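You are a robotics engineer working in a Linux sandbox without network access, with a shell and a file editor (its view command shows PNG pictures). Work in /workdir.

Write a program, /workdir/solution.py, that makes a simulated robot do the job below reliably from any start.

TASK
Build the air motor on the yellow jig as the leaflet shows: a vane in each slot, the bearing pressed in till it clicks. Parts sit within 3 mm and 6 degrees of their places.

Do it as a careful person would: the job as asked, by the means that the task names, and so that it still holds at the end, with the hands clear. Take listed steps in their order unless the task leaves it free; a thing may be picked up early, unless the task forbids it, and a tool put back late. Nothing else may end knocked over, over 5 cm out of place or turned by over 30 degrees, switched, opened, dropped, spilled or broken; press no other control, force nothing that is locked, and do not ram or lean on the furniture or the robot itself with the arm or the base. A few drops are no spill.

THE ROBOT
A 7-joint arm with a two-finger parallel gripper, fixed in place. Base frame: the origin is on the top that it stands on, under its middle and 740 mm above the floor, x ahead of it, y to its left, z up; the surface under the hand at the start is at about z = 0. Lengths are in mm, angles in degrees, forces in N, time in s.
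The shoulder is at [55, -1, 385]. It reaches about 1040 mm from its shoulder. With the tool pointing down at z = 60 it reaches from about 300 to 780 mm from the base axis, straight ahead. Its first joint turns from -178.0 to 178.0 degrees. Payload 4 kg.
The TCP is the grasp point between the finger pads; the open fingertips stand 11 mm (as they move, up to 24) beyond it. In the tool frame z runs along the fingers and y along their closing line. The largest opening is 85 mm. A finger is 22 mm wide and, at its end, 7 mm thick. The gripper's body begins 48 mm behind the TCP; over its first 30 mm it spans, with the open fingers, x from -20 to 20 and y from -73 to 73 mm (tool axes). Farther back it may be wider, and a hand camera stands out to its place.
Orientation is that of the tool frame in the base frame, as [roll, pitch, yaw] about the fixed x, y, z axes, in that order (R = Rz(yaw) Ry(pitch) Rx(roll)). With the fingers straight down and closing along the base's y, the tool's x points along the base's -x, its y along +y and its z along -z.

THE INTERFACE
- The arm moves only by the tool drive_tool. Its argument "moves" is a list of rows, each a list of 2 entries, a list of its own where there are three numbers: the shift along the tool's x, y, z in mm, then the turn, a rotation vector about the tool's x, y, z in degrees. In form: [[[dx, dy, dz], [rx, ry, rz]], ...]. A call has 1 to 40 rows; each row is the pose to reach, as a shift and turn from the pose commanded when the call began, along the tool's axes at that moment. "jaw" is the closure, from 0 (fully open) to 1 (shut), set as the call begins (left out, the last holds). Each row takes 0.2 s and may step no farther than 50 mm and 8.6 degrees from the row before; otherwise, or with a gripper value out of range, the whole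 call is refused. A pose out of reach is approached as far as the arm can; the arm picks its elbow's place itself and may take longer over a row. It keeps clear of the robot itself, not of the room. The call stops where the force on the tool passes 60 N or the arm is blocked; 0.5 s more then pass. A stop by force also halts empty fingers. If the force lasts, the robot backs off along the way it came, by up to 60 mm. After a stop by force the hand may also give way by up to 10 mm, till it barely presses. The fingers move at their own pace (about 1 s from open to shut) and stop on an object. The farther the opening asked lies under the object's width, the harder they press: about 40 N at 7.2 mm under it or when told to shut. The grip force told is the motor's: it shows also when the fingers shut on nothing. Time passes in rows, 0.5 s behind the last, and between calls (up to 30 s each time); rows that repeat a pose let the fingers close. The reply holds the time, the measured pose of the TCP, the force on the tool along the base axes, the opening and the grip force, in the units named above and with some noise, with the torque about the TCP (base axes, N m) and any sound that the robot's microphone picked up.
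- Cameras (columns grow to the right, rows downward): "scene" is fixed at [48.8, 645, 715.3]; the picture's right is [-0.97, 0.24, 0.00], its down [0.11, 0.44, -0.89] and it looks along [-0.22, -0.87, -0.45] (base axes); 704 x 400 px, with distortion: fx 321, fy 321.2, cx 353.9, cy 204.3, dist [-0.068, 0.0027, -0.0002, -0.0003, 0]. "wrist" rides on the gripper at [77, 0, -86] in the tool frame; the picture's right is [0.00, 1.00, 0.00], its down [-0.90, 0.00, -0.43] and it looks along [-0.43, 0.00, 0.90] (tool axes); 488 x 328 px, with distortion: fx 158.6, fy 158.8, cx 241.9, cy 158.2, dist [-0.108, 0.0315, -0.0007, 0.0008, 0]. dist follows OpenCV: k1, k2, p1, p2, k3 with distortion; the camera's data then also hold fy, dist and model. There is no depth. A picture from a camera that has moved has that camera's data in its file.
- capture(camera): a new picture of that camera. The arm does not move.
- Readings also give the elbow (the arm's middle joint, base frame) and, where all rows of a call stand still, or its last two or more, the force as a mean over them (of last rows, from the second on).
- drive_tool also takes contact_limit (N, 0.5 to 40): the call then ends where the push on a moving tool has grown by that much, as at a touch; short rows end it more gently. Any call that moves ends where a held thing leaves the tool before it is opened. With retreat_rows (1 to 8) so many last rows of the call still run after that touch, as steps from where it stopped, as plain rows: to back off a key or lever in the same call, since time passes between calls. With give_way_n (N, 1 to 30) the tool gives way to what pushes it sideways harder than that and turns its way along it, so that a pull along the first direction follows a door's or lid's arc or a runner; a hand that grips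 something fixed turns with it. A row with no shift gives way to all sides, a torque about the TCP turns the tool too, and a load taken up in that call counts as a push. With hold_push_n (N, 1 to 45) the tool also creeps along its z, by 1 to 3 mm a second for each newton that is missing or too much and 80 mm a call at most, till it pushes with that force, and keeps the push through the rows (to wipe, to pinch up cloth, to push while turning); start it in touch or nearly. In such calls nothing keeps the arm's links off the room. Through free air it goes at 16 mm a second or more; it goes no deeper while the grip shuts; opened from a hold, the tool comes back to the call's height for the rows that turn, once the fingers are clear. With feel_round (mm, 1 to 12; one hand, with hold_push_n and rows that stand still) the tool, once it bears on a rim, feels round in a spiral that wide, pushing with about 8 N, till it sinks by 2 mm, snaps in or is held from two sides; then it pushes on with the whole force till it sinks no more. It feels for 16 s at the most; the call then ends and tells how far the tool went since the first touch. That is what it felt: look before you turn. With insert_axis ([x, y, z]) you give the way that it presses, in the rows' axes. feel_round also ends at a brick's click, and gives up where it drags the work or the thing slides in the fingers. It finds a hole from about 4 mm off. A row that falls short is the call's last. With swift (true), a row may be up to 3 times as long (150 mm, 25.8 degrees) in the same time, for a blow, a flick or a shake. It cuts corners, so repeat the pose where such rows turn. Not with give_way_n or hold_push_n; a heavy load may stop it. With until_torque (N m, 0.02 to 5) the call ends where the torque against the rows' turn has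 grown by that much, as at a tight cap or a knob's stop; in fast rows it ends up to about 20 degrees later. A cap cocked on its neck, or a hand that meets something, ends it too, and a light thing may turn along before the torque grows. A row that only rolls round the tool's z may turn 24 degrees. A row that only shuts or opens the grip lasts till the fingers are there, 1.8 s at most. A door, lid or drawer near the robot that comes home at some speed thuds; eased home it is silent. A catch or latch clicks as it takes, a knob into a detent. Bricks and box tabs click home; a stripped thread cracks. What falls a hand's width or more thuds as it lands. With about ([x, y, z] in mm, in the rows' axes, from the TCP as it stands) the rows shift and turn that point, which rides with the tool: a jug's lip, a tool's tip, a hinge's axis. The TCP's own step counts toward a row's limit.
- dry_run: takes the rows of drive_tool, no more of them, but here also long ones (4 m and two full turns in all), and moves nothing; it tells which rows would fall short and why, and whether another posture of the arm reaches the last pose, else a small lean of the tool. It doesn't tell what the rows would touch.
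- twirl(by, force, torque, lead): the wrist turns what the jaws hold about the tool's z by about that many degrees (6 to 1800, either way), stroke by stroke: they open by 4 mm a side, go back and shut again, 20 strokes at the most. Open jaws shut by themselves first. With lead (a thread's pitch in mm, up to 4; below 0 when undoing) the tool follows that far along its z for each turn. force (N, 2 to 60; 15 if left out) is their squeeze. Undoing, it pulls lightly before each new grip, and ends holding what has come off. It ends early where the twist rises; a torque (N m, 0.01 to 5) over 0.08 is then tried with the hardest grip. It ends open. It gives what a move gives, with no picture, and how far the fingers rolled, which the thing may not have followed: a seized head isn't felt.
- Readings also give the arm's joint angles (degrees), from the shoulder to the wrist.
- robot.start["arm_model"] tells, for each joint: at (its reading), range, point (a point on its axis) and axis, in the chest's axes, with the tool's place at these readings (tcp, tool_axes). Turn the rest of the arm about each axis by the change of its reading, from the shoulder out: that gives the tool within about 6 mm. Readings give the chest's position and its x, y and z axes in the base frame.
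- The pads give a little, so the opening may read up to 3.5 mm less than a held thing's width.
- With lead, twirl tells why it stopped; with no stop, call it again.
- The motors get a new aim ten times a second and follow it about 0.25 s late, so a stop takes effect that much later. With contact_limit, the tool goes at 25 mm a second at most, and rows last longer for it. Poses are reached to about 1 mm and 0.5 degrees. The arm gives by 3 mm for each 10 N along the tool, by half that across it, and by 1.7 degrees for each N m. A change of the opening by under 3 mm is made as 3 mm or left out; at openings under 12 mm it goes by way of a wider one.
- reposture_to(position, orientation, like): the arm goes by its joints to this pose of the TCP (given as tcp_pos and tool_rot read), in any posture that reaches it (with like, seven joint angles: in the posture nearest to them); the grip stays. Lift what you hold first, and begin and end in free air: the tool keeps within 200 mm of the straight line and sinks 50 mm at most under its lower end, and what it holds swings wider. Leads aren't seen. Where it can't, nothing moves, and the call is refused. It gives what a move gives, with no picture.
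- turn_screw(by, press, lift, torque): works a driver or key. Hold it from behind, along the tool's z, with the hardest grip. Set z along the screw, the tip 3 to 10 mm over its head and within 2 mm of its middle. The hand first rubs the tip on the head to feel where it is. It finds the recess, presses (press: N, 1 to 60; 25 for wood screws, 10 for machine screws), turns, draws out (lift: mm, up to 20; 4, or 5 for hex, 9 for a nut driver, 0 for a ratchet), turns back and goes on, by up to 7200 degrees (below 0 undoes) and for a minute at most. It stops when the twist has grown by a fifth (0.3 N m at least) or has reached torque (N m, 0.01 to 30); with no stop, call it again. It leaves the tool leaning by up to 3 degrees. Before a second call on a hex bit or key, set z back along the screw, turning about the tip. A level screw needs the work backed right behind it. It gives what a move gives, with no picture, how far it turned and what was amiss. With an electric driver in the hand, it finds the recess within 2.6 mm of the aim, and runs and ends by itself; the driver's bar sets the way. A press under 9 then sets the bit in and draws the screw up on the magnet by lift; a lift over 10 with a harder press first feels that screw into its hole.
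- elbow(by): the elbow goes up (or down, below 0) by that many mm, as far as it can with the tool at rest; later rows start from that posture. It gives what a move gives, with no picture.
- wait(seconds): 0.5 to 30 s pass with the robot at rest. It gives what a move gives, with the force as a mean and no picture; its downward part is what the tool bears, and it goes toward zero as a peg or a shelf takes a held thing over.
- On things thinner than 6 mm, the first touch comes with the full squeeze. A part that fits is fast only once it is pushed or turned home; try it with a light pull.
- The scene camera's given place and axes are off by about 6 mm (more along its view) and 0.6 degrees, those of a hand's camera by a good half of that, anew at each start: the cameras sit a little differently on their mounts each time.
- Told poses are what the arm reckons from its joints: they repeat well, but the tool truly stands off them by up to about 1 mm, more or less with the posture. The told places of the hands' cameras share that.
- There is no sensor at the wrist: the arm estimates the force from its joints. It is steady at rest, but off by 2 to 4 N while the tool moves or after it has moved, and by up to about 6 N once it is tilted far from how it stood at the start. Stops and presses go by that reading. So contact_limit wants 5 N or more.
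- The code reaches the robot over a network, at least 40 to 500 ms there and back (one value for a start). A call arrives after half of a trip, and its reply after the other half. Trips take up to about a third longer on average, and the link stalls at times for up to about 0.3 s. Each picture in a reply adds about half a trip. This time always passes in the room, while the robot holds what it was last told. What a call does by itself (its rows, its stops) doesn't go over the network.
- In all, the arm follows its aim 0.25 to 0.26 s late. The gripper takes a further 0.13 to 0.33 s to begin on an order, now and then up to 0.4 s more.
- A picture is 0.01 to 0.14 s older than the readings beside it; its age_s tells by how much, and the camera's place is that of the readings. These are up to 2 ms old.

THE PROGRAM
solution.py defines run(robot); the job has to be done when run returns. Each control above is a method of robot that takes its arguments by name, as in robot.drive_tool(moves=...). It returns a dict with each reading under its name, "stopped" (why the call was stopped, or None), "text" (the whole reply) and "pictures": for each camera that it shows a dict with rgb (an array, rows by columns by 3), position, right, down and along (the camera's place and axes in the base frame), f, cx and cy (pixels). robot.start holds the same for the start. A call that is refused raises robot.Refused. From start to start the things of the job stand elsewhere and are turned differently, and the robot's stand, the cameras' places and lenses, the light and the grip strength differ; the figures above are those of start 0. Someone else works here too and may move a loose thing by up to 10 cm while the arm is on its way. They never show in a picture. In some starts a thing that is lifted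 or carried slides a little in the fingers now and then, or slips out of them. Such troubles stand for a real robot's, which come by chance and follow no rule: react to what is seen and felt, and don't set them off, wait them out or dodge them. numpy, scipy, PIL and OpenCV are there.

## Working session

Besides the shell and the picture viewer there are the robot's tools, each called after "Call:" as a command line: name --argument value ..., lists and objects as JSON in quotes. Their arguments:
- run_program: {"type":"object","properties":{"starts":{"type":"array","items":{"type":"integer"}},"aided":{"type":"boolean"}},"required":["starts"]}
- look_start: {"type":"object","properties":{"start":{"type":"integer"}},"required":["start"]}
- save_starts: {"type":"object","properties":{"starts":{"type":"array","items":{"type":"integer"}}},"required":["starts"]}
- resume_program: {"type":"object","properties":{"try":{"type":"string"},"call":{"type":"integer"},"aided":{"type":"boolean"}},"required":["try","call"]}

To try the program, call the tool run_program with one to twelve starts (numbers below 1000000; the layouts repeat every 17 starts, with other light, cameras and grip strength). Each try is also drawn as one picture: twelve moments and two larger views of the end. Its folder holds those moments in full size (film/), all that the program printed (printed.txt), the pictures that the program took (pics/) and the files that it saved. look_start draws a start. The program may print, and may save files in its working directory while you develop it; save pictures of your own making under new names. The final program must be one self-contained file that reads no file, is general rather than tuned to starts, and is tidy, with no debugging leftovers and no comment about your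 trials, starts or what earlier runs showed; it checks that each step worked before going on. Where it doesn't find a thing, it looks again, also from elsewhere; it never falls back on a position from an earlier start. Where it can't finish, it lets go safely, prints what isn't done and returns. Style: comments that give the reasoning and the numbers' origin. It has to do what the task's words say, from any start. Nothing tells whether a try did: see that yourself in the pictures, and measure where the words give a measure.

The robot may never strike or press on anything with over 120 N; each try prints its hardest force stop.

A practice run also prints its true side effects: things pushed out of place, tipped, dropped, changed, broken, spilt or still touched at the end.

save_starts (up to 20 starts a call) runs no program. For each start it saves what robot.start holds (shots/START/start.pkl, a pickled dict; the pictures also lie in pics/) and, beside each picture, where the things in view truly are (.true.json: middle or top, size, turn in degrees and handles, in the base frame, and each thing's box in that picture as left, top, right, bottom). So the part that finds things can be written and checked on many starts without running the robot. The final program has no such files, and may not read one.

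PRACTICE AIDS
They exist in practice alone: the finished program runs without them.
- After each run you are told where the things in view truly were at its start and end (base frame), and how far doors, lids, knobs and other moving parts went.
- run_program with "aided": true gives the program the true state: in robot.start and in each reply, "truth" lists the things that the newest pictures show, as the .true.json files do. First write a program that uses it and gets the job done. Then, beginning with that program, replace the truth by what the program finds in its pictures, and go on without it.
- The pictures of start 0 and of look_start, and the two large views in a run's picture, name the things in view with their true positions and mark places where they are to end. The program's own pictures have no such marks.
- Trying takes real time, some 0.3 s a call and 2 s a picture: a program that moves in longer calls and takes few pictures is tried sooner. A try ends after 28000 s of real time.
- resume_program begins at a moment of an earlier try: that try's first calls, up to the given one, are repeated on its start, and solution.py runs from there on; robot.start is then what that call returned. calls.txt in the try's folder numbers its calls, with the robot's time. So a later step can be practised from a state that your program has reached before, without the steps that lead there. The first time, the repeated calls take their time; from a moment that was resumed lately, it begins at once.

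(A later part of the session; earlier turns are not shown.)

```bash
cd /workdir && cat src/40_arm.py src/50_setup.py src/60_bench.py
```

```text
# ---------------------------------------------------------------- the arm

SHOULDER = np.array([60.0, 0.0, 385.0])     # from the arm model, as are the lengths below
WRIST = np.array([0.0, 0.0, -310.0])        # in the tool frame
SAFE_Z = 140.0      # only the leaflet is higher, even with a part fallen on the motor


def twist_of(pose):
    """About the angle of the last joint: 0 with the camera looking at the robot."""
    return wrap(heading_and_tilt(pose)[0] - bearing_of(pose.p - SHOULDER) - 180.0)


def strain(pose):
    """How awkward a pose is for the arm; infinite if it is out of reach. The wrist gets from
    243 to 735 from the shoulder, and the last joint to 175 degrees; the margins leave the elbow
    some play. Leaning by over 56 degrees, the forearm would come down among the things."""
    stretch, twist = np.linalg.norm(pose(WRIST) - SHOULDER), twist_of(pose)
    if not 265.0 < stretch < 718.0 or abs(twist) > 145.0 or pose.R[2, 2] > -0.55:
        return np.inf
    return (twist / 80.0) ** 2 + max(stretch - 680.0, 300.0 - stretch, 0.0) / 15.0


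def within_reach(pose):
    return np.isfinite(strain(pose))


def drawn_in(pose):
    """The pose, moved towards or away from the robot if the wrist is too far or too near."""
    wrist = pose(WRIST) - SHOULDER
    level = np.sqrt(max(np.clip(np.linalg.norm(wrist), 260.0, 724.0) ** 2 - wrist[2] ** 2, 0.0))
    return pose.shifted((level - np.hypot(*wrist[:2])) * towards(bearing_of(wrist)))


def viewpoint(point, distance, twist, tilt, ahead=0.0):
    """The tool's pose that has a point at this distance from the camera, `ahead` degrees
    past the picture's middle towards the fingers."""
    heading = bearing_of(point - SHOULDER) + 180.0 + twist
    axes = hand((0, 0, 0), heading, tilt).R
    ray = turn("y", -ahead) @ CAMERA_AXES[2]
    return Pose(point - axes @ (CAMERA_AT + distance * ray), axes)


def rows(start, goal, step, spin=None, bend=0.0):
    """Poses from start to goal, along an arc round the robot so as not to cut close to it.
    `spin` picks the way round for the heading, and `bend` swerves to one side.
    If the turning takes longer than the way, it gets a head start."""
    if spin is None:
        spin = wrap(heading_and_tilt(goal)[0] - heading_and_tilt(start)[0])
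    lean = rotation_vector(start.R.T @ turn("z", -spin) @ goal.R)
    swing = wrap(bearing_of(goal.p - SHOULDER) - bearing_of(start.p - SHOULDER))
    first, last = start.p - SHOULDER, turn("z", -swing) @ (goal.p - SHOULDER)
    way = np.linalg.norm([*(last - first), np.pi * bend,
                          np.radians(swing) * max(np.hypot(*first[:2]), np.hypot(*last[:2]))])
    moving = int(way / step - 1e-6) + 1
    count = max(moving, int((abs(spin) + np.linalg.norm(lean)) / 8.0) + 1)
    swerve, poses = bend * towards(bearing_of(goal.p - start.p) + 90.0), []
    for left in range(count - 1, -1, -1):
        gone, turned = max(1.0 - left / moving, 0.0), 1.0 - left / count
        poses.append(Pose(
            SHOULDER + turn("z", gone * swing) @ (first + gone * (last - first)) + np.sin(np.pi * gone) * swerve,
            turn("z", turned * spin) @ start.R @ rotation(turned * lean)))
    return poses


class Arm:
    """Moves the robot by poses in the base frame and keeps its latest readings."""

    def __init__(self, robot):
        self.robot = robot
        self.mount = np.zeros(6)
        self.load = np.zeros((0, 3))    # the corners of what is held, in the tool frame
        self.note(robot.start)
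        self.aim = self.pose            # the commanded pose, which rows count from

    def note(self, reply):
        self.reply = reply
        self.opening = reply["gripper_width"]
        self.pose = Pose(reply["tcp_pos"],
                         Rotation.from_euler("xyz", reply["tool_rot"], degrees=True).as_matrix())

    def order(self, control, **arguments):
        try:
            self.note(control(**arguments))
        except self.robot.Refused as refusal:
            raise Trouble("the robot refused: %s" % refusal) from None

    def drive(self, poses, **options):
        """Runs rows through these poses. Tells whether it came to the last one."""
        # 20 rows turn by less than a half turn, so their rotation vectors don't wrap.
        # The short call comes first, so that the pause between calls isn't near the goal.
        for end in range(len(poses) % 20 or 20, len(poses) + 1, 20):
            part = poses[max(end - 20, 0):end]
            steps = [self.aim.inverse() @ pose for pose in part]
            self.order(self.robot.drive_tool, **options,
                       moves=[[step.p.tolist(), rotation_vector(step.R).tolist()] for step in steps])
            if self.reply["stopped"] or differ(self.pose, part[-1], 5.0, 3.0):
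                if 'changed by as much' not in (self.reply["stopped"] or ''): log('  short:', (part[-1].inverse() @ self.pose).p, (self.reply["stopped"] or '')[:90], self.reply['joint angles'], self.reply.get('heard', ''))  # dev
                self.aim = self.pose
                return False
            self.aim = part[-1]
        return True

    def move(self, goal, step=20.0, **options):
        """Goes to a pose nearby; a last still row lets the arm come to rest."""
        return self.drive(rows(self.aim, goal, step) + [goal], **options)

    def raised(self, pose, floor=SAFE_Z):
        """The pose, lifted if need be till the hand and its load are above the floor,
        which is a height or a list of solids."""
        points = pose(np.vstack([hand_points(0.0, round(self.opening)), self.load]))
        rise = floor - points[:, 2].min() if np.isscalar(floor) else rise_over(points, floor)
        return pose.shifted(max(rise, 0.0) * UP)

    def across(self, goal, floor, step, bend=0.0):
        """The poses that lead up and across to over a goal, with the last joint kept off its stops."""
        start, last_joint = self.aim, self.reply["joint angles"][6]
        spin = (twist_of(goal) - last_joint - wrap(twist_of(start) - last_joint)
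                + wrap(bearing_of(goal.p - SHOULDER) - bearing_of(start.p - SHOULDER)))
        return [drawn_in(self.raised(pose, floor)) for pose in [start] + rows(start, goal, step, spin, bend)]

    def follow(self, way_of, floor, step, **options):
        """Goes through the poses that way_of() gives, from a good posture."""
        self.keep_posture(floor)
        for _ in range(2):
            way = [self.aim] + way_of()
            if self.drive([row for a, b in zip(way, way[1:] + way[-1:]) for row in rows(a, b, step)], **options):
                return
            if self.reply["stopped"]:
                raise Trouble(self.reply["stopped"])
            self.unwind()       # a joint has run into its stop
        raise Trouble("the arm can't reach that place")

    def travel(self, goal, floor=SAFE_Z, **options):
        """Goes up, across and down to a pose."""
        self.follow(lambda: self.across(goal, floor, 30.0) + [goal], floor, 35.0, **options)

    def carry(self, goal, solids):
        """Brings the load over a goal. It goes slowly, and by the lowest way round and over
        the solids, so that a part that slips out neither tumbles nor rolls far."""
        def lowest_way():
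            low = goal.at_height(min(goal.p[2], self.aim.p[2]))
            ways = [self.across(low, solids, 16.0, bend) for bend in (0, 40, -40, 80, -80, 120, -120)]
            return min(ways, key=lambda way: sum(pose.p[2] - low.p[2] + 500.0 * (not within_reach(pose))
                                                 for pose in way))
        self.follow(lowest_way, solids, 21.0)

    def keep_posture(self, floor):
        """The arm picks its own posture, and that drifts: the elbow sinks to one side, and
        a strong lean of the hand can flip the wrist over."""
        sideways = np.cross(UP, towards(bearing_of(self.pose(WRIST) - SHOULDER)))
        if abs((self.reply["elbow"] - SHOULDER) @ sideways) > 170.0:
            self.move(self.raised(self.aim, floor))
            self.order(self.robot.elbow, by=400.0)
            log('  elbow', self.reply['joint angles'], self.pose.p - self.aim.p)  # dev
        if abs(self.reply["joint angles"][4]) > 125.0:
            self.unwind()

    def unwind(self):
        """Takes the plain posture. The tool may sink by 50 and stray by 200 on the way,
        so this is done well above the leaflet, whose top is at 270."""
        self.move(drawn_in(self.raised(self.aim, 340.0)))
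        outward = bearing_of(self.aim.p - SHOULDER)
        plain = hand(SHOULDER + 420.0 * towards(outward), outward + 180.0)
        self.order(self.robot.reposture_to, position=plain.p.tolist(), like=[outward, 20, 0, 100, 0, 60, 0],
                   orientation=Rotation.from_matrix(plain.R).as_euler("xyz", degrees=True).tolist())
        self.aim = self.pose if self.reply["stopped"] else plain
        log('  unwind', self.reply['joint angles'], self.pose.p - self.aim.p)  # dev

    def lower(self, goal, limit=7.0):
        """Goes over a pose and down to it, but stops at a touch. Tells how far above it the tool is."""
        over = goal.at_height(self.aim.p[2])
        self.drive(rows(self.aim, over, 5.0) + [over] + rows(over, goal, 5.0) + [goal], contact_limit=limit)
        return self.pose.p[2] - goal.p[2]

    def lift(self, by):
        return self.move(self.aim.shifted(by * UP))

    def feel_round(self, radius, push):
        """Lets the hand search for a hole under what it holds, and push it in."""
        self.drive([self.aim] * 2, hold_push_n=push, feel_round=radius,
                   insert_axis=(-self.aim.R[2]).tolist())
        log('  felt:', [l for l in self.reply['text'].split('\n') if 'since' in l or 'feel' in l or 'felt' in l][:1])  # dev
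        self.aim = self.pose

    def wipe(self, way, push):
        """Moves level by `way`, bearing down all along."""
        self.move(self.aim.shifted(way), 5.0, hold_push_n=push, insert_axis=(-self.aim.R[2]).tolist())
        self.aim = self.pose

    def jaws(self, opening):
        self.drive([self.aim], jaw=closure(opening))

    def look(self):
        picture = self.robot.capture(camera="wrist")["pictures"]["wrist"]
        return View(picture, self.pose.p, self.opening, self.mount)


def closure(opening):
    return float(np.clip(1 - opening / JAW_SPAN, 0, 1))


# ---------------------------------------------------------------- getting one's bearings

def search_jig(arm):
    """The jig's rough pose: from the first picture, else from a sweep round the robot.
    The sweep keeps the starting height and stays near the robot, where there is room."""
    def views():
        yield View(arm.robot.start["pictures"]["wrist"], arm.pose.p, arm.opening, arm.mount)
        azimuth, height = bearing_of(arm.pose.p - SHOULDER), max(arm.pose.p[2], 300.0)
        side = -np.sign(azimuth) or 1.0
        for swing in (25, 0, 50, -25, 75, -50, 100, 125):
            outward = azimuth + side * swing
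            twist = np.copysign(90.0, arm.reply["joint angles"][6])  # the picture's width lies outward
            arm.travel(hand(SHOULDER + 400.0 * towards(outward), outward + 180.0 + twist).at_height(height))
            yield arm.look()

    for view in views():
        jig, strength = spot_jig(view)
        if strength > 6.0:      # the jig scores about 8, other yellow things under 4
            return jig
    raise Trouble("the yellow jig is not to be seen")


def measure_jig(arm, rough):
    """Calibrates the camera on the jig and gives the jig's pose. Looks from all round, near
    and far, straight and aslant, keep the mount's shift and its turn apart."""
    side = np.copysign(1.0, arm.reply["joint angles"][6])
    views = []
    for twist, distance, tilt, ahead in ((135, 270, 0, -15), (135, 205, 20, 0), (90, 205, 0, -25),
                                         (45, 205, 0, 5), (0, 210, -15, -5), (-45, 260, 0, -30),
                                         (-90, 205, 20, 0), (-135, 205, 0, 5)):
        pose = arm.raised(viewpoint(rough([0, 0, 30]), distance, side * twist, tilt, ahead), PIN_TOP + 14.0)
        if within_reach(pose):
            # The way to the first of them may lead over the leaflet, so it keeps its height.
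            arm.travel(pose, SAFE_Z if views else max(arm.aim.p[2] - 30.0, SAFE_Z))
            views.append(arm.look())
    if len(views) < 4:
        raise Trouble("the arm can't look at the jig from enough sides")
    jig, arm.mount, share = calibrate(views, rough)
    log('jig', jig.p, round(jig.yaw, 1), 'mount', arm.mount, 'share %.2f' % share)  # dev
    if share < 0.6:
        raise Trouble("the pictures of the jig don't agree")
    return label_to_front(views, jig)


def look_down_on(arm, point, distance):
    """A picture from about straight above a point, or from the nearest place within reach."""
    outward = towards(bearing_of(point - SHOULDER))
    for shift in sorted(range(-300, 301, 30), key=abs):
        for tilt, ahead in ((15, -10), (25, 0), (0, -20), (-10, -25)):
            pose = viewpoint(point + shift * outward, distance, 0.0, tilt, ahead)
            if within_reach(pose) and apart(pose.p, SHOULDER) > 260.0:
                arm.travel(pose)
                return arm.look()
    raise Trouble("the arm can't look at the bench")


# ---------------------------------------------------------------- what is where

# Places in the jig's frame to look down on. From 280 mm a picture covers 800 by 550 and shows
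# the bearing 15 pixels wide. The second round looks from in between and farther out.
SURVEYS = ([(-220, 60), (-220, -170), (-20, -170), (-20, 80), (180, 80), (180, -170), (360, -150), (360, 80)],
           [(-300, 120), (-120, -50), (-150, -280), (80, -280), (80, -50), (80, 130), (280, -40),
            (300, -280), (440, -40)])
BENCH_TOP = post(Pose(), 5000.0, -1.0)
STAND = post(Pose(), STAND_R + 27.0, 300.0)     # the arm refuses to bring the hand any nearer


class Bench:
    """Knows where things were last seen, looks for them, and says which poses are free."""

    def __init__(self, arm):
        self.arm = arm
        self.jig = measure_jig(arm, search_jig(arm))
        self.built = {}                 # kind: its pose in the motor
        self.guesses = {"rack": []}     # kind: where it may be, the likeliest pose first
        self.racked = set(range(6))     # the rack's slots that should still hold a vane
        self.survey(SURVEYS[0])

    def survey(self, spots):
        """Charts the bench. The profiles are the parts' brightness from the middle outward."""
        views = [look_down_on(self.arm, self.jig([x, y, 0.0]), 280.0) for x, y in spots]
        for pose in self.racked_vanes():    # smeared, they would pass for vanes that have fallen
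            for view in views:
                view.ignore(pose(corners((-7.0, -3.5, RACK_TOP - RACK_FLOOR), (7.0, 3.5, VANE_LEN + 2.0))))
        chart = Chart(views, self.jig)
        shaft_end = [(4.5, 180), (6, 100), (12, 50)]

        def upright(*looks):
            return [(score, standing(*point)) for score, point in chart.round_things(*looks)]
        found = {
            ROTOR: upright(ROTOR_LEN, "grey", shaft_end)
            + [(score, lying(point + ROTOR_R * UP, SHAFT_MIDDLE, 0.0, 0.0))
               for score, point in chart.round_things(ROTOR_R, "grey", shaft_end)],
            CYLINDER: upright(CYLINDER_LEN, "grey", [(19, 20), (22, 80), (27, 150), (32, 85)])
            + upright(45.0, "grey", [(19, 160), (27, 100), (40, 80)]),      # on its side it is a bright patch
            PLATE: upright(BEARING_LEN, "red", [(27, 100), (35, 0)]),
            BEARING: upright(BEARING_LEN, "r", [(5.2, 30), (7.6, 160), (10.7, 80), (12.9, 160), (16, 90)]),
            VANE: [(score, lying(pose.p, VANE_LEN / 2, pose.yaw, 90.0)) for score, pose in
                   chart.oblong_things(chart.tinted(BEARING_LEN, 0.45, 0.15), VANE_LEN / 2, VANE_WIDTH / 2, 4)],
            "rack": chart.oblong_things(chart.tinted(RACK_TOP, 0.27, 0.15), *RACK_HALF),
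            "block": chart.oblong_things(chart.tinted(BLOCK_TOP, 0.27, 0.15), *BLOCK_HALF)}
        log('survey', {getattr(k, 'name', k): [round(s, 2) for s, p in sorted(v, key=lambda f: -f[0])[:2]] for k, v in found.items() if k not in self.built})  # dev
        self.guesses = {kind: [pose for _, pose in sorted(scored, key=lambda f: -f[0])]
                        for kind, scored in found.items()}
        self.leaflet = chart.leaflet

    def rack_slots(self):
        return [rack @ slot for rack in self.guesses["rack"][:1] for slot in RACK_SLOTS]

    def racked_vanes(self):
        return [slot for k, slot in enumerate(self.rack_slots()) if k in self.racked]

    def empty_slots(self):
        return [slot for k, slot in enumerate(self.rack_slots()) if k not in self.racked]

    def things(self, without=None):
        """All that stands on the bench, but for the part whose pose is `without`."""
        jig = self.jig
        solids = [Solid(jig, JIG_HALF, 0.0, JIG_BASE_TOP), post(jig, JIG_RIM_R, JIG_RIM_TOP),
                  post(jig @ Pose([0, -PIN_AT, 0]), 1.75, PIN_TOP)]
        solids += [post(jig @ Pose([x, 0, 0]), 8.0, 15.0) for x in (-50, 50)]       # its bolts
        if self.leaflet:    # 420 by 328, leaning back at 54 degrees; grown by 15
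            solids.append(Solid(self.leaflet @ Pose(R=turn("x", 54.0)) @ Pose([0, 164, 0]), (210, 164), 15.0, 15.0))
        solids += [Solid(block, BLOCK_HALF, 2.0, BLOCK_TOP) for block in self.guesses["block"][:1]]
        solids += [Solid(rack, RACK_HALF, 0.5, RACK_TOP) for rack in self.guesses["rack"][:1]]
        parts = [(kind, pose) for kind in (ROTOR, CYLINDER, PLATE, BEARING)
                 for pose in ([self.built[kind]] if kind in self.built else self.guesses[kind][:1])]
        for kind, pose in parts + [(VANE, pose) for pose in self.racked_vanes()]:
            if without is None or np.linalg.norm(pose.p - without.p) > 1.0:
                solids += solids_of(kind, pose)
        return solids

    def solids(self, without=None):
        return [BENCH_TOP, STAND] + self.things(without)

    def views_of(self, point, count=2):
        """Close pictures of a point from different sides. They are taken about 30 degrees off
        the vertical, as the metal parts mirror the dark gripper when seen from straight above."""
        solids, options = self.solids(), []
        for tilt, ahead in ((0, 3), (10, 13), (-10, -7), (20, 20), (-20, -17), (-30, -22), (30, 20), (40, 20)):
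            for twist in range(-120, 121, 30):
                for distance in range(160, 290, 10):
                    pose = viewpoint(point, distance, twist, tilt, ahead)
                    if (within_reach(pose) and self.arm.raised(pose, ROTOR_LEN + 5.0).p[2] == pose.p[2]
                            and gap(pose(hand_points(JAW_SPAN)), solids) > 30.0):
                        hidden = gap(np.linspace(point, pose(CAMERA_AT), 20)[3:], solids) < 5.0
                        options.append((strain(pose) + abs(tilt) / 5 + distance / 20 + 10 * hidden, twist, pose))
                        break
        views, twists = [], []
        for _ in range(count if options else 0):
            _, twist, pose = min(options, key=lambda o: o[0] + sum(max(90 - abs(o[1] - t), 0) / 10 for t in twists))
            self.arm.travel(pose, jaw=0.0)
            views.append(self.arm.look())
            twists.append(twist)
        return views

    def measure(self, kind, guess):
        """The thing's pose from close pictures, or None if it isn't near the guess. Where there
        is no such thing, up to half of the edge points fit by chance, and more for the plain rack."""
        if kind == "rack":
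            views = self.views_of(guess(RACK_TOP * UP))
            pose, share = measure_rack(views, guess) if views else (None, 0.0)
            log('measure rack', pose.p, round(pose.yaw, 1), 'share %.2f' % share)  # dev
            return pose if share > 0.75 else None
        point = kind.middle(guess) + 5.0 * UP if kind is VANE else guess((kind.length - 8.0) * UP)
        views = self.views_of(point, 3 if kind is VANE else 2)
        if not views:
            return None
        if kind is VANE:
            fits = measure_fallen_vane(views, kind.middle(guess), self.things())
            fits += [measure_racked_vane(views, slot) for slot in self.empty_slots() if apart(slot.p, point) < 30.0]
        else:
            fits = measure_round(views, kind, np.r_[point[:2], kind.hull(guess)[:, 2].min()])
        pose, share = max(fits, key=lambda found: found[1])
        log('measure', kind.name, kind.middle(pose), round(pose.yaw, 1), 'share %.2f' % share, 'tilt %.0f roll %.0f' % (np.degrees(np.arccos(pose.R[2, 2].clip(-1, 1))), np.degrees(np.arcsin(min(abs(pose.R[2, 0]), 1)))) * int(pose.R[2, 2] < .999), truth(views[-1], kind, pose), [round(s, 2) for p, s in fits])  # dev
        return pose if share > 0.58 else None

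    def locate(self, kind):
        """Measures a thing where it was last seen; if it isn't there, searches the bench anew."""
        for spots in (None,) + SURVEYS:
            if spots:
                self.survey(spots)
            for guess in self.guesses[kind][:5]:
                pose = self.measure(kind, guess)
                if pose:
                    self.guesses[kind] = [pose]
                    return pose
        raise Stuck("can't find the " + getattr(kind, "name", kind))

    def free_spot(self, near):
        """The place with most room round it, well within reach and close to `near`."""
        solids = self.things()
        spots = [self.jig([x, y, 0.0]) for x in range(-200, 301, 20) for y in range(-240, 141, 20)]
        return max((spot for spot in spots if 380.0 < apart(spot, SHOULDER) < 560.0),
                   key=lambda spot: min(gap(spot[None], solids), 90.0) - 0.05 * apart(spot, near))


def warmth_on_motor(views, face, points):
    """For each view, how much warmer than the cylinder's steel these points are, as a share of
    the steel's brightness: about -0.05 for an empty slot, 0.2 to 0.5 for a vane, 0 if hidden."""
    steel, warmth = face + 25.0 * towards(np.arange(0, 360, 10)), []
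    for view in views:
        red, blue = (np.median(view.sample(channel, view.project(steel))) for channel in "rb")
        warmth.append(view.values("r", points) / red - view.values("b", points) / blue)
    return np.nan_to_num(warmth)


def settled(kind, pose):
    """Pictures tell heights only to about 2 mm, so a part that is that near to the top of
    the bench, the jig's base, the rack, the block or the motor is taken to rest on it."""
    lowest = kind.hull(pose)[:, 2].min()
    sink = min((lowest - top for top in (0.0, JIG_BASE_TOP, RACK_TOP, BLOCK_TOP, MOTOR_FACE)), key=abs)
    return pose.shifted(-sink * UP) if abs(sink) < 3.5 else pose


def measure_rack(views, guess):
    poses = [standing(*guess.p, guess.yaw + d) for d in (-4, -2, 0, 2, 4)]
    return fit_standing(views, RACK_EDGES, scan(views, RACK_EDGES, poses, 12.0, 1.5)[0])


def measure_racked_vane(views, slot):
    """The slot gives the pose. With next to nothing to search, far fewer edges fit by chance
    than in the other fits (a quarter at most), which the added share makes up for."""
    pose, _ = scan(views, RACKED_VANE_EDGES, [slot], 2.0, 0.5)
    return slot, fit_standing(views, RACKED_VANE_EDGES, pose, spin=3.0)[1] + 0.15


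def over_ground(kind, poses, ground, rises):
    return [pose.shifted(ground + (rise - kind.hull(pose)[:, 2].min()) * UP) for pose in poses for rise in rises]


def best_turn(views, kind, edges, pose, reach):
    poses = [pose @ standing(*ORIGIN, yaw) for yaw in range(0, kind.period, 5)]
    return scan(views, edges, poses, reach, 0.75)[0]


def fit_level(views, kind, edges, pose):
    """Fits a part that doesn't lean, and its height too unless it is down on the bench."""
    pose, share = fit_standing(views, edges, pose, rise=4.0)
    return fit_standing(views, edges, settled(kind, pose)) if kind.hull(pose)[:, 2].min() < 12.0 else (pose, share)


def measure_upright(views, kind, ground):
    """The part may stand higher than guessed: on the jig's base, or not quite home."""
    edges, fits = kind.looks[0].edges, []
    for rise in (0.0, 4.0, 8.0):
        poses = [standing(*ground + rise * UP, k * kind.period / 8) for k in range(8)]
        pose, _ = scan(views, edges, poses, 12.0, 1.5)
        fits.append(fit_level(views, kind, edges, best_turn(views, kind, edges, pose, 1.5)))
    return fits


def measure_tumbled(views, kind, look, ground):
    """A part that has about this look may rest on something or lean on it. Gives a level fit
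    and a leaning one, which has to be clearly better to count, being so much freer."""
    edges, pivot = look.edges, np.vstack([edge.points for edge in look.edges])[:, 2].mean() * UP
    level, _ = scan(views, edges, over_ground(kind, look.poses, ground, range(0, 25, 6)), 18.0, 2.25, span=1.5)
    poses = [level.swung([x, y, 0], pivot).shifted(rise * UP) for rise in (-4, 0, 4)
             for x in range(-40, 41, 8) for y in range(-40, 41, 8) if np.hypot(x, y) < 42]
    pose, _ = scan(views, edges, poses, 6.0, 1.5, span=1.5)
    pose, share = fit_free(views, edges, best_turn(views, kind, edges, pose, 3.0), pivot[2])
    axis = pose.R[:, 2]
    lean = wrap(np.degrees(np.arccos(axis[2].clip(-1.0, 1.0))), 90.0)
    level = settled(kind, pose.swung(-lean * towards(bearing_of(axis) + 90.0), pivot))
    return [fit_level(views, kind, edges, best_turn(views, kind, edges, level, 3.0)), (pose, share - 0.1)]


def measure_round(views, kind, ground):
    """Goes on to the less likely looks only while the part isn't plain to see. The order also
    matters because an upright plate has all the edges of an overturned one."""
    fits = measure_upright(views, kind, ground)
    for look, enough in zip(kind.looks, (0.75, 0.6)):
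        if max(share for _, share in fits) < enough:
            fits += measure_tumbled(views, kind, look, ground)
    return fits


def measure_fallen_vane(views, near, things):
    """It may lie on top of one of the things, or lean on it with one end. Gives a fit for it
    lying flat and one for it on edge."""
    half, ground = VANE_LEN / 2, MOTOR_FACE if near[2] > JIG_RIM_TOP else 0.0
    poses = [lying(np.array([near[0], near[1], ground + z]), half, a, 90.0)
             for z in range(2, 35, 4) for a in range(0, 180, 9)]
    pose, _ = scan(views, VANE_EDGES, poses, 15.0, 2.5, span=2.0)
    middle, direction, fits = VANE.middle(pose), bearing_of(pose.R[:, 2]), []
    for roll in (90.0, 0.0):
        poses = [lying(middle + z * UP, half, direction + a, roll, pitch)
                 for z in (-6, -3, 0, 3) for a in (-4, 0, 4) for pitch in range(-50, 51, 10)]
        pose, _ = scan(views, VANE_EDGES, poses, 3.0, 1.5, span=1.5)
        pose, _ = fit_free(views, VANE_EDGES, pose, half, (3, 3, 3), (5, 5, 0.1))
        upward = pose.R[:, 2] * np.sign(pose.R[2, 2])
        pitch = np.degrees(np.arcsin(upward[2]))
        # With nothing near to hold it up it lies on the bench, though shadow may hide its lower part.
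        alone = gap(pose(np.linspace(ORIGIN, VANE_LEN * UP, 9)) * (1, 1, 0), things) > 8.0
        pose = lying(VANE.middle(pose), half, bearing_of(upward), roll, 0.0 if alone or pitch < 7.0 else pitch)
        pose = pose.shifted(-VANE.hull(pose)[:, 2].min() * UP) if alone else settled(VANE, pose)
        fits.append(fit_standing(views, VANE_EDGES, pose, spin=5.0))
    return fits
```

```bash
cd /workdir && cat src/70_job.py
```

```text
# ---------------------------------------------------------------- handling

# Where to try a vane, along and across its slot, which leaves it 1 and 0.5 of play each way.
TAPS = sorted(((1.3 * i, 0.8 * j) for i in range(-2, 3) for j in range(-3, 4)),
              key=lambda tap: np.hypot(*tap))[:21]


def crowding(pose, grip, solids):
    """The cost of a hand pose for the little room round it; infinite if there is none."""
    room = gap(pose(hand_points(grip.width, grip.opening)), solids)
    return np.inf if room < 2.0 else 0.7 * max(10.0 - room, 0.0)


def plan(grips, pose, goals, solids):
    """The best grip for bringing a part from its pose to one of the goals, and that goal; or None."""
    options = []
    for grip in grips:
        cost = grip.cost + strain(pose @ grip.pose)
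        if np.isfinite(cost):
            options += [(cost + strain(goal @ grip.pose), grip, goal) for goal in goals]
    best, least, at_pick = None, np.inf, {}
    for cost, grip, goal in sorted(options, key=lambda option: option[0]):
        if cost >= least:       # crowding, which is slow to work out, can only add to it
            break
        if id(grip) not in at_pick:
            at_pick[id(grip)] = crowding(pose @ grip.pose, grip, solids)
        cost += at_pick[id(grip)]
        if cost < least:
            cost += crowding(goal @ grip.pose, grip, solids)
        if cost < least:
            best, least = (grip, goal), cost
    return best


class Fitter:
    """Takes parts from the bench and puts them into the motor."""

    def __init__(self, arm):
        self.arm = arm
        self.bench = Bench(arm)
        self.kind = self.grip = self.origin = None  # the part in hand, and where it was taken
        self.held = None                            # its pose in the tool frame
        self.missed = None                          # where a vane was last reached for in vain
        self.failures = []                          # the tool's poses in which a grip has failed
        self.lost = 0                               # fallen vanes that are left till the last

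    def holding(self):
        return self.held is not None and abs(self.arm.opening - self.grip.width) < min(2.5, self.grip.width / 2)

    def check_hold(self):
        if not self.holding():
            raise Trouble("the %s is not in the fingers" % self.kind.name)

    def hold_as(self, held):
        self.held, self.arm.load = held, self.kind.hull(held)

    def take(self, kind, pose, grip):
        arm, goal = self.arm, pose @ grip.pose
        self.kind, self.grip, self.origin = kind, grip, pose
        arm.travel(arm.raised(goal), jaw=closure(grip.opening))
        if kind is VANE and is_lying(pose):
            goal = goal.shifted(-1.5 * UP)      # so low a thing is only caught with the tips on the bench
        left = arm.lower(goal)
        log('take: left %.1f' % left, 'err', arm.pose.p - goal.p, 'F', arm.reply['wrist_force'])  # dev
        if left > 2.5:
            raise Missed("the fingers met something on the way to the " + kind.name)
        arm.jaws(0.0)
        held = arm.pose.inverse() @ pose
        # The fingers have pushed the part to their middle.
        self.hold_as(held.shifted([0.0, -kind.middle(held)[1], 0.0]))
        log('  shut', arm.opening)  # dev
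        if not self.holding():
            raise Missed("the fingers didn't shut on the " + kind.name)
        if kind is not VANE and is_upright(pose):       # of others too little shows between the fingers
            self.look_at_hold(first=True)

    def look_at_hold(self, first=False):
        """Measures the part in the fingers, where it may have been pushed or have slid."""
        view = self.arm.look()
        tool, kind = self.arm.pose, self.kind
        expected = tool @ self.held
        edges = kind.looks[0].edges
        if first:       # it still stands on the bench
            pose, _ = scan([view], edges, [expected], 3.0, 0.5)
            pose, share = fit_standing([view], edges, pose, spin=3.0)
        else:
            pose, _ = scan([view], edges, [expected], 12.0, 0.5, axes=np.array([UP, 0.1 * tool.R[:, 1]]))
            pose, share = fit_free([view], edges, pose, kind.length, (0.7, 0.7, 2.0), (1.0, 1.0, 2.0))
        log('  hold', 'first' if first else 'hover', 'share %.2f' % share, 'shift', tool.R.T @ (pose.p - expected.p), 'turn', Rotation.from_matrix(tool.R.T @ pose.R @ expected.R.T @ tool.R).as_rotvec(degrees=True), truth(view, kind, expected))  # dev
        view.meta(kind.name, expected)  # dev
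        # Up in the air one picture is less sure, so only a clear slide is taken over.
        if share > 0.6 and (first or np.linalg.norm(kind.middle(pose) - kind.middle(expected)) > 2.0):
            self.hold_as(tool.inverse() @ pose)

    def carry(self, goal):
        """Brings the held part over a goal, and checks that it came along."""
        self.arm.carry(goal @ self.held.inverse(), self.bench.things(without=self.origin))
        self.check_hold()

    def let_go(self):
        """Opens and rises, and notes where to look for the part. Near the jig it may have
        dropped home or stuck in the motor, where no survey would show it."""
        arm, bench, kind = self.arm, self.bench, self.kind
        bench.guesses[kind] = [arm.pose @ self.held if self.holding() else self.origin]
        if kind is not VANE and self.held is not None and apart(arm.pose.p, bench.jig.p) < 80.0:
            bench.guesses[kind][:0] = [bench.jig.at_height(kind.home + rise) for rise in (0.0, 24.0)]
        self.held, arm.load = None, np.zeros((0, 3))
        arm.jaws(self.grip.opening)
        arm.move(arm.raised(arm.aim))

    def set_down(self, goal):
        self.carry(goal)
        self.arm.lower(goal.shifted(-2.0 * UP) @ self.held.inverse())
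        self.let_go()

    def back_out(self):
        """After a failure, a part that is still held goes back to where it was, or else straight down."""
        arm = self.arm
        if self.holding():
            with suppress(Trouble):
                return self.set_down(self.origin)
        if self.holding():
            arm.lower(arm.aim.shifted(-arm.aim(arm.load)[:, 2].min() * UP))
        self.let_go()

    def set_in(self, goal):
        """Lowers the part to its goal. Where it comes to bear on a rim, the hand feels round."""
        arm, kind = self.arm, self.kind
        # Brought in a little to the back, the rotor need not be lifted over the dowel pin.
        self.carry(goal.shifted(20.0 * self.bench.jig.R[:, 1]) if kind is ROTOR else goal)
        for attempt, spin in enumerate((0.0, 2.5, -2.5)):
            target = goal @ standing(0, 0, -1.5, spin) @ self.held.inverse()
            left = arm.lower(target) - 1.5
            log('set_in', kind.name, attempt, 'left %.1f' % left, 'err', (arm.pose.p - target.p)[:2], 'F', arm.reply['wrist_force'])  # dev
            for _ in range(2):
                if left > 2.5 and self.holding():
                    arm.feel_round(3.0, 8.0)
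                    before, left = left, arm.pose.p[2] - target.p[2] - 1.5
                    log('  left %.1f' % left, 'err', (arm.pose.p - target.p)[:2])  # dev
                    if before - left < 2.0:
                        break
            self.check_hold()
            if left < 2.5:
                return self.let_go()
            arm.lift(4.0)
            self.look_at_hold()
        raise Trouble("the %s doesn't go in" % kind.name)

    def tap_in(self, goal):
        """Tries a vane at a slot and, while it lands on the lip, a little to each side."""
        arm = self.arm
        self.carry(goal)
        for along, across in TAPS:
            target = goal @ Pose([along, across, 0.0]) @ self.held.inverse()
            left = arm.lower(target)
            log('tap', (along, across), 'z %.0f' % goal.p[2], 'left %.1f' % left, 'F', goal.R.T @ arm.reply['wrist_force'])  # dev
            self.check_hold()
            if left < 5.0:      # on the lip it would be 9 at least
                return self.let_go()
            arm.lift(3.0)
        raise Trouble("the vane doesn't go into its slot")

    def resting_poses(self, kind, pose):
        """Where a part can be put down to take it anew: a vane from the rack in another of its
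        slots, anything else as it lies or stands now, but turned every way on a free spot."""
        bench = self.bench
        if kind is VANE and pose.R[2, 2] > 0.99:
            return [slot @ standing(0, 0, 0, yaw) for slot in bench.empty_slots() for yaw in (0, 180)]
        middle = kind.middle(pose)
        spot = bench.free_spot(middle) + (middle[2] - kind.hull(pose)[:, 2].min()) * UP
        return [standing(*spot, angle) @ pose.shifted(-middle) for angle in range(0, 360, 30)]

    def righted_poses(self, kind, pose):
        """Where to stand up a part that has tumbled. An overturned plate can't be turned all the
        way; let go at 70 degrees from flat, as low as the camera allows, it tips the rest."""
        poses, rise = [standing(*ORIGIN, yaw) for yaw in ALL_ROUND], 0.0
        if is_overturned(pose):
            poses = [swing @ Pose(R=turn("y", 180.0 - FLIP)) @ spin for swing in poses[::2] for spin in poses]
            rise = 22.0
        return over_ground(kind, poses, self.bench.free_spot(kind.middle(pose)), [rise])

    def grips(self, kind, pose):
        """The grips on a part; those that are like one that has failed cost more."""
        return [grip._replace(cost=grip.cost + 8.0 * sum(not differ(pose @ grip.pose, tool, 12.0, 25.0)
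                                                         for tool in self.failures))
                for grip in grips_on(kind, pose)]

    def route(self, kind, pose, goals):
        """A grip and one of the goals; or, if no grip serves both for taking the part and for
        putting it in, a grip and a place to rest it where one does. None if neither exists."""
        solids = self.bench.solids(without=pose)
        grips = self.grips(kind, pose)
        return (plan(grips, pose, goals, solids)
                or plan(grips, pose, [rest for rest in self.resting_poses(kind, pose)
                                      if plan(grips_on(kind, rest), rest, goals, solids)], solids))

    def bring(self, kind, pose, route):
        """Takes a part and puts it at the route's end; if that fails, back on the bench."""
        if not route:
            raise Trouble("there is no room to take hold of the " + kind.name)
        grip, goal = route
        log('route', kind.name, 'w', grip.width, grip.opening, 'to', goal.p, [(round(twist_of(p @ grip.pose)), round(heading_and_tilt(p @ grip.pose)[1])) for p in (pose, goal)])  # dev
        try:
            self.take(kind, pose, grip)
        except Trouble:
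            self.failures.append(pose @ grip.pose)
            self.let_go()
            raise
        try:
            if kind is VANE and abs(goal.R[2, 2]) > 0.99:
                self.tap_in(goal)
            elif apart(goal.p, self.bench.jig.p) < 1.0:
                self.set_in(goal)
            else:
                self.set_down(goal)
        except Trouble:
            self.back_out()
            raise

    # ------------------------------------------------------------ the leaflet's steps

    def is_home(self, kind, pose):
        """A part gets this far down only with the pin and the shaft through their holes,
        so its height tells more than its turn, which the pin's end makes hard to see."""
        return (is_upright(pose) and apart(pose.p, self.bench.jig.p) < 3.5
                and kind.home - 3.5 < pose.p[2] < kind.release + 2.5)

    def fit_part(self, kind):
        """Brings a round part to the jig, until close pictures show it in its place."""
        bench = self.bench
        goals = [bench.jig @ standing(0, 0, kind.release, yaw) for yaw in range(0, 360, kind.period)]
        for _ in range(14):
            try:
                pose = bench.locate(kind)
                if self.is_home(kind, pose):
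                    bench.built[kind] = standing(*bench.jig(kind.home * UP), pose.yaw)
                    return
                # A tumbled part is first stood up and measured anew; but not the rotor,
                # which would have to balance on its pinion.
                direct = is_upright(pose) or kind is ROTOR
                self.bring(kind, pose, self.route(kind, pose, goals if direct else self.righted_poses(kind, pose)))
            except Trouble as trouble:
                print("trying again:", trouble)
        raise Stuck("the %s won't go into its place" % kind.name)

    def look_into_motor(self):
        """Gives a vane's place in each empty slot, for the rotor as it is turned now; each filled
        slot's direction with how far its vane has strayed outward; and the place of a vane
        that has fallen across the motor, or None."""
        bench = self.bench
        rotor = bench.built[ROTOR]
        views = bench.views_of(rotor(ROTOR_FACE * UP))
        poses = [standing(*rotor.p, rotor.yaw + d) for d in range(-30, 30, 4)]
        seen, share = fit_standing(views, ROTOR_EDGES, scan(views, ROTOR_EDGES, poses, 1.5, 0.75)[0])
        bench.built[ROTOR] = standing(*rotor.p, seen.yaw)
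        # The rotor's play in the jig is about as large as the pictures' error, so both count alike.
        face = (rotor.p + seen.p) / 2 + ROTOR_FACE * UP
        slots, strays, spots, radii = [], [], [], np.arange(6.0, 24.0, 0.5)
        W = []  # dev
        for yaw in seen.yaw + np.arange(0.0, 360.0, 60.0):
            # The shaft may hide part of a slot in one view, so the warmer view counts.
            warmth = warmth_on_motor(views, face, face + np.outer(radii, towards(yaw))).max(0)
            if warmth[(radii >= 13.0) & (radii <= 16.5)].mean() < 0.1:     # any vane covers this stretch
                slots.append(standing(*face + VANE_PLACE * towards(yaw), yaw))
            else:       # blurred, a vane's colour begins 4.5 short of its middle
                strays.append((yaw, radii[np.argmax(warmth > warmth.max() / 4)] + 4.5 - VANE_PLACE))
            W.append(round(100 * warmth[(radii >= 13.0) & (radii <= 16.5)].mean()))  # dev
            spots += [face + 14.0 * towards(yaw + 30.0), *face + 25.0 * towards(np.array([yaw, yaw + 30.0]))]
        litter = np.array(spots)[warmth_on_motor(views, face, spots + VANE_THICK * UP).min(0) > 0.25]
        log('motor', (bench.jig.inverse() @ seen).p[:2], 'yaw %.1f' % wrap(seen.yaw - bench.jig.yaw, 60), 'share %.2f' % share, W, 'litter', len(litter), ['%d:%.1f' % ((y - bench.jig.yaw) % 360, s + VANE_PLACE) for y, s in strays], vanes_in(views, bench.jig))  # dev
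        return slots, strays, litter.mean(0) if len(litter) else None

    def play(self, yaw):
        """How far the bore lets a vane stray outward in a slot that points this way."""
        return BORE_R + BORE_SHIFT * towards(yaw) @ self.bench.jig.R[:, 1] - VANE_PLACE - VANE_WIDTH / 2

    def drag(self, pose):
        """Draws a fallen vane 35 mm into the open, under the shut fingertips."""
        arm, solids = self.arm, self.bench.solids()
        hull = VANE.hull(pose)
        body = np.linspace(hull[::2], hull[1::2], 7).reshape(-1, 3)
        body[:, 2] = hull[:, 2].min() + VANE_THICK      # so that what it lies on doesn't count

        def room(way):
            return (sum(gap(body + share * way, solids) for share in (0.15, 0.5, 1.0))
                    - 0.1 * abs(apart(pose.p + way, SHOULDER) - 470.0))
        way = max(35.0 * towards(np.array(ALL_ROUND, float)), key=room)
        route = plan(list(presses_on(pose)), pose, [pose.shifted(way)], solids)
        if not route:
            raise Trouble("there is no room to get at the fallen vane")
        start = pose @ route[0].pose
        arm.travel(arm.raised(start), jaw=1.0)
        left = arm.lower(start.shifted(-6.0 * UP)) - 6.0
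        log('drag', way, 'lean %.0f' % heading_and_tilt(start)[1], 'left %.1f' % left)  # dev
        arm.wipe(way, 8.0)
        log('  dragged', arm.pose.p - start.p, arm.reply['wrist_force'], arm.reply['stopped'])  # dev
        arm.move(arm.raised(arm.aim))
        log('  err', arm.pose.p - arm.aim.p)  # dev
        self.bench.guesses[VANE] = [route[1]]

    def bring_vane(self, pose, route):
        """Brings a vane along its route. If there is none, or if this vane has been missed
        at this same place before, a lying one is drawn elsewhere first."""
        bench, middle = self.bench, VANE.middle(pose)
        again = self.missed is not None and np.linalg.norm(middle - self.missed) < 4.0
        bench.guesses[VANE], self.missed = [pose], None
        if is_lying(pose) and (again or not route):
            return self.drag(pose)
        slot = {k for k, place in enumerate(bench.rack_slots()) if np.linalg.norm(place.p - pose.p) < 1.0}
        try:
            self.bring(VANE, pose, route)
        except Missed:
            self.missed = middle
            if not again:       # the rack may just have been moved
                slot = set()
            raise
        finally:
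            bench.racked -= slot

    def clear_motor(self, place):
        """Takes a vane that has fallen on the motor down to the bench."""
        pose = self.bench.measure(VANE, lying(place, VANE_LEN / 2, 0.0, 90.0))
        if pose:
            self.bring_vane(pose, plan(self.grips(VANE, pose), pose, self.resting_poses(VANE, pose),
                                       self.bench.solids()))
        return bool(pose)

    def next_vane(self, needed):
        """A vane that has fallen goes first, as it may be in the way. If it isn't to be found,
        it is looked for again when the rack is empty."""
        bench = self.bench
        if len(bench.racked) + self.lost < needed or not bench.racked:
            try:
                return bench.locate(VANE)
            except Stuck:
                if not bench.racked:
                    raise
                self.lost += 1
                bench.locate("rack")
        # The roomy slots come first and get the nearest vanes: only an upright hand can nip them.
        return min(bench.racked_vanes(), key=lambda vane: apart(vane.p, SHOULDER))

    def fit_vane(self, slots):
        """Brings one vane to one of these slots, or a step on the way there."""
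        bench = self.bench
        bench.locate("rack")
        slots = sorted(slots, key=lambda slot: self.play(slot.yaw))
        choices = [slot.at_height(VANE.release) for slot in slots]
        pose = self.next_vane(len(slots))
        if not is_lying(pose) and self.play(slots[-1].yaw) > 2.5:
            choices.insert(0, slots[-1].at_height(0.0) @ LOW_RELEASE)
        routes = (self.route(VANE, pose, [slot @ standing(0, 0, 0, yaw) @ end for yaw in (0, 180)
                                          for end in (Pose(), END_FOR_END)]) for slot in choices)
        self.bring_vane(pose, next(filter(None, routes), None))
        bench.guesses[VANE] = [pose for pose in bench.guesses[VANE] if apart(pose.p, bench.jig.p) > BORE_R]

    def tucking_turn(self, strays):
        """A vane that has bounced outward can't be gripped again, but the bore pushes it back in
        when the rotor takes it to the narrow side. The others creep outward meanwhile, by up to
        1 in 25 degrees. Gives the turn that does most for the worst vane, if that gains 1 mm."""
        def worst(angle):
            return max((min(stray + abs(angle) / 25.0, self.play(yaw + angle)) for yaw, stray in strays), default=0.0)
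        return min(range(-180, 181, 60), key=lambda angle: worst(angle) + (angle != 0))

    def turn_rotor(self, angle):
        """Turns the rotor by its shaft. Open by 16, the fingers pass inside the dowel pin."""
        arm, top = self.arm, self.bench.built[ROTOR](ROTOR_LEN * UP)
        start = hand(top + (tip_reach(2 * SHAFT_R) - 10.0) * UP, bearing_of(top - SHOULDER) + 180.0 - angle / 2)
        arm.travel(arm.raised(start), jaw=closure(16.0))
        try:
            if arm.lower(start) > 2.5:
                raise Trouble("the fingers met something on the way to the shaft")
            arm.jaws(0.0)
            log('turn %.0f' % angle, 'w', arm.opening, 'err', arm.pose.p - start.p, 'F', arm.reply['wrist_force'], arm.reply['ft_torque'])  # dev
            end = Pose(start.p, turn("z", angle) @ start.R)
            arm.drive(rows(start, end, 20.0, angle) + [end], until_torque=0.4)
            log('  turned', arm.pose.p - start.p, round(wrap(arm.pose.yaw - end.yaw), 1), 'F', arm.reply['wrist_force'], arm.reply['ft_torque'])  # dev
        finally:
            arm.jaws(16.0)
            arm.move(arm.raised(arm.aim))

    def fit_vanes(self):
        """Fills the slots till the pictures show a vane in each, and in its place. If the rotor has
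        been nudged round meanwhile, it is turned back; but not for a trifle, as vanes creep then."""
        bench = self.bench
        for _ in range(40):
            try:
                slots, strays, litter = self.look_into_motor()
                askew = wrap(bench.built[ROTOR].yaw - bench.jig.yaw, 60.0)
                tuck = self.tucking_turn(strays)
                if litter is not None and self.clear_motor(litter):
                    continue
                if tuck or abs(askew) > 4.0:
                    self.turn_rotor(tuck - askew)
                elif slots:
                    self.fit_vane(slots)
                else:
                    return
            except Trouble as trouble:
                print("trying again:", trouble)
        raise Stuck("not all six vanes are in")

    def press_bearing(self):
        """Presses with a fingertip on either side of the shaft, till the bearing clicks."""
        arm, opening = self.arm, 15.0
        top = self.bench.jig((MOTOR_FACE + PLATE_LEN + tip_reach(opening)) * UP)
        for twist in (0.0, 90.0, -45.0):
            home = hand(top, bearing_of(top - SHOULDER) + 180.0 + twist)
            arm.travel(arm.raised(home), jaw=closure(opening))
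            left = arm.lower(home.shifted(-UP))
            log('press: touch %.1f' % (left - 1), 'err', (arm.pose.p - home.p)[:2])  # dev
            clicked = self.push(home)
            arm.move(arm.raised(home))
            if clicked:
                return
        raise Stuck("the bearing doesn't click")

    def push(self, home):
        """The arm gives about 1 mm for 2 N, so aiming lower and lower raises the force slowly."""
        arm = self.arm
        for _ in range(20):
            step = arm.aim.inverse() @ home.at_height(arm.aim.p[2] - 2.0)
            arm.order(arm.robot.drive_tool, moves=[[step.p.tolist(), [0, 0, 0]]] * 3)
            arm.aim = arm.pose if arm.reply["stopped"] else arm.aim.shifted(arm.aim.R @ step.p)
            log('  push', arm.pose.p - home.p, arm.reply['wrist_force'], arm.reply.get('heard', ''))  # dev
            if "snap" in str(arm.reply.get("heard")):
                return True
            if arm.reply["stopped"] or abs(arm.reply["wrist_force"][2]) > 53.0:
                break
        return False


def run(robot):
    arm = Arm(robot)
    todo = ["rotor", "cylinder", "vanes", "end plate", "bearing", "pressing the bearing in"]
    try:
        fitter = Fitter(arm)
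        for step in (lambda: fitter.fit_part(ROTOR), lambda: fitter.fit_part(CYLINDER), fitter.fit_vanes,
                     lambda: fitter.fit_part(PLATE), lambda: fitter.fit_part(BEARING), fitter.press_bearing):
            step()
            todo.pop(0)
        print("The motor is built.")
    except Stuck as stuck:
        print("Stopped: %s. Not done: %s." % (stuck, ", ".join(todo)))
    with suppress(Trouble):
        arm.move(drawn_in(arm.raised(arm.aim, 200.0)), jaw=0.0)
```

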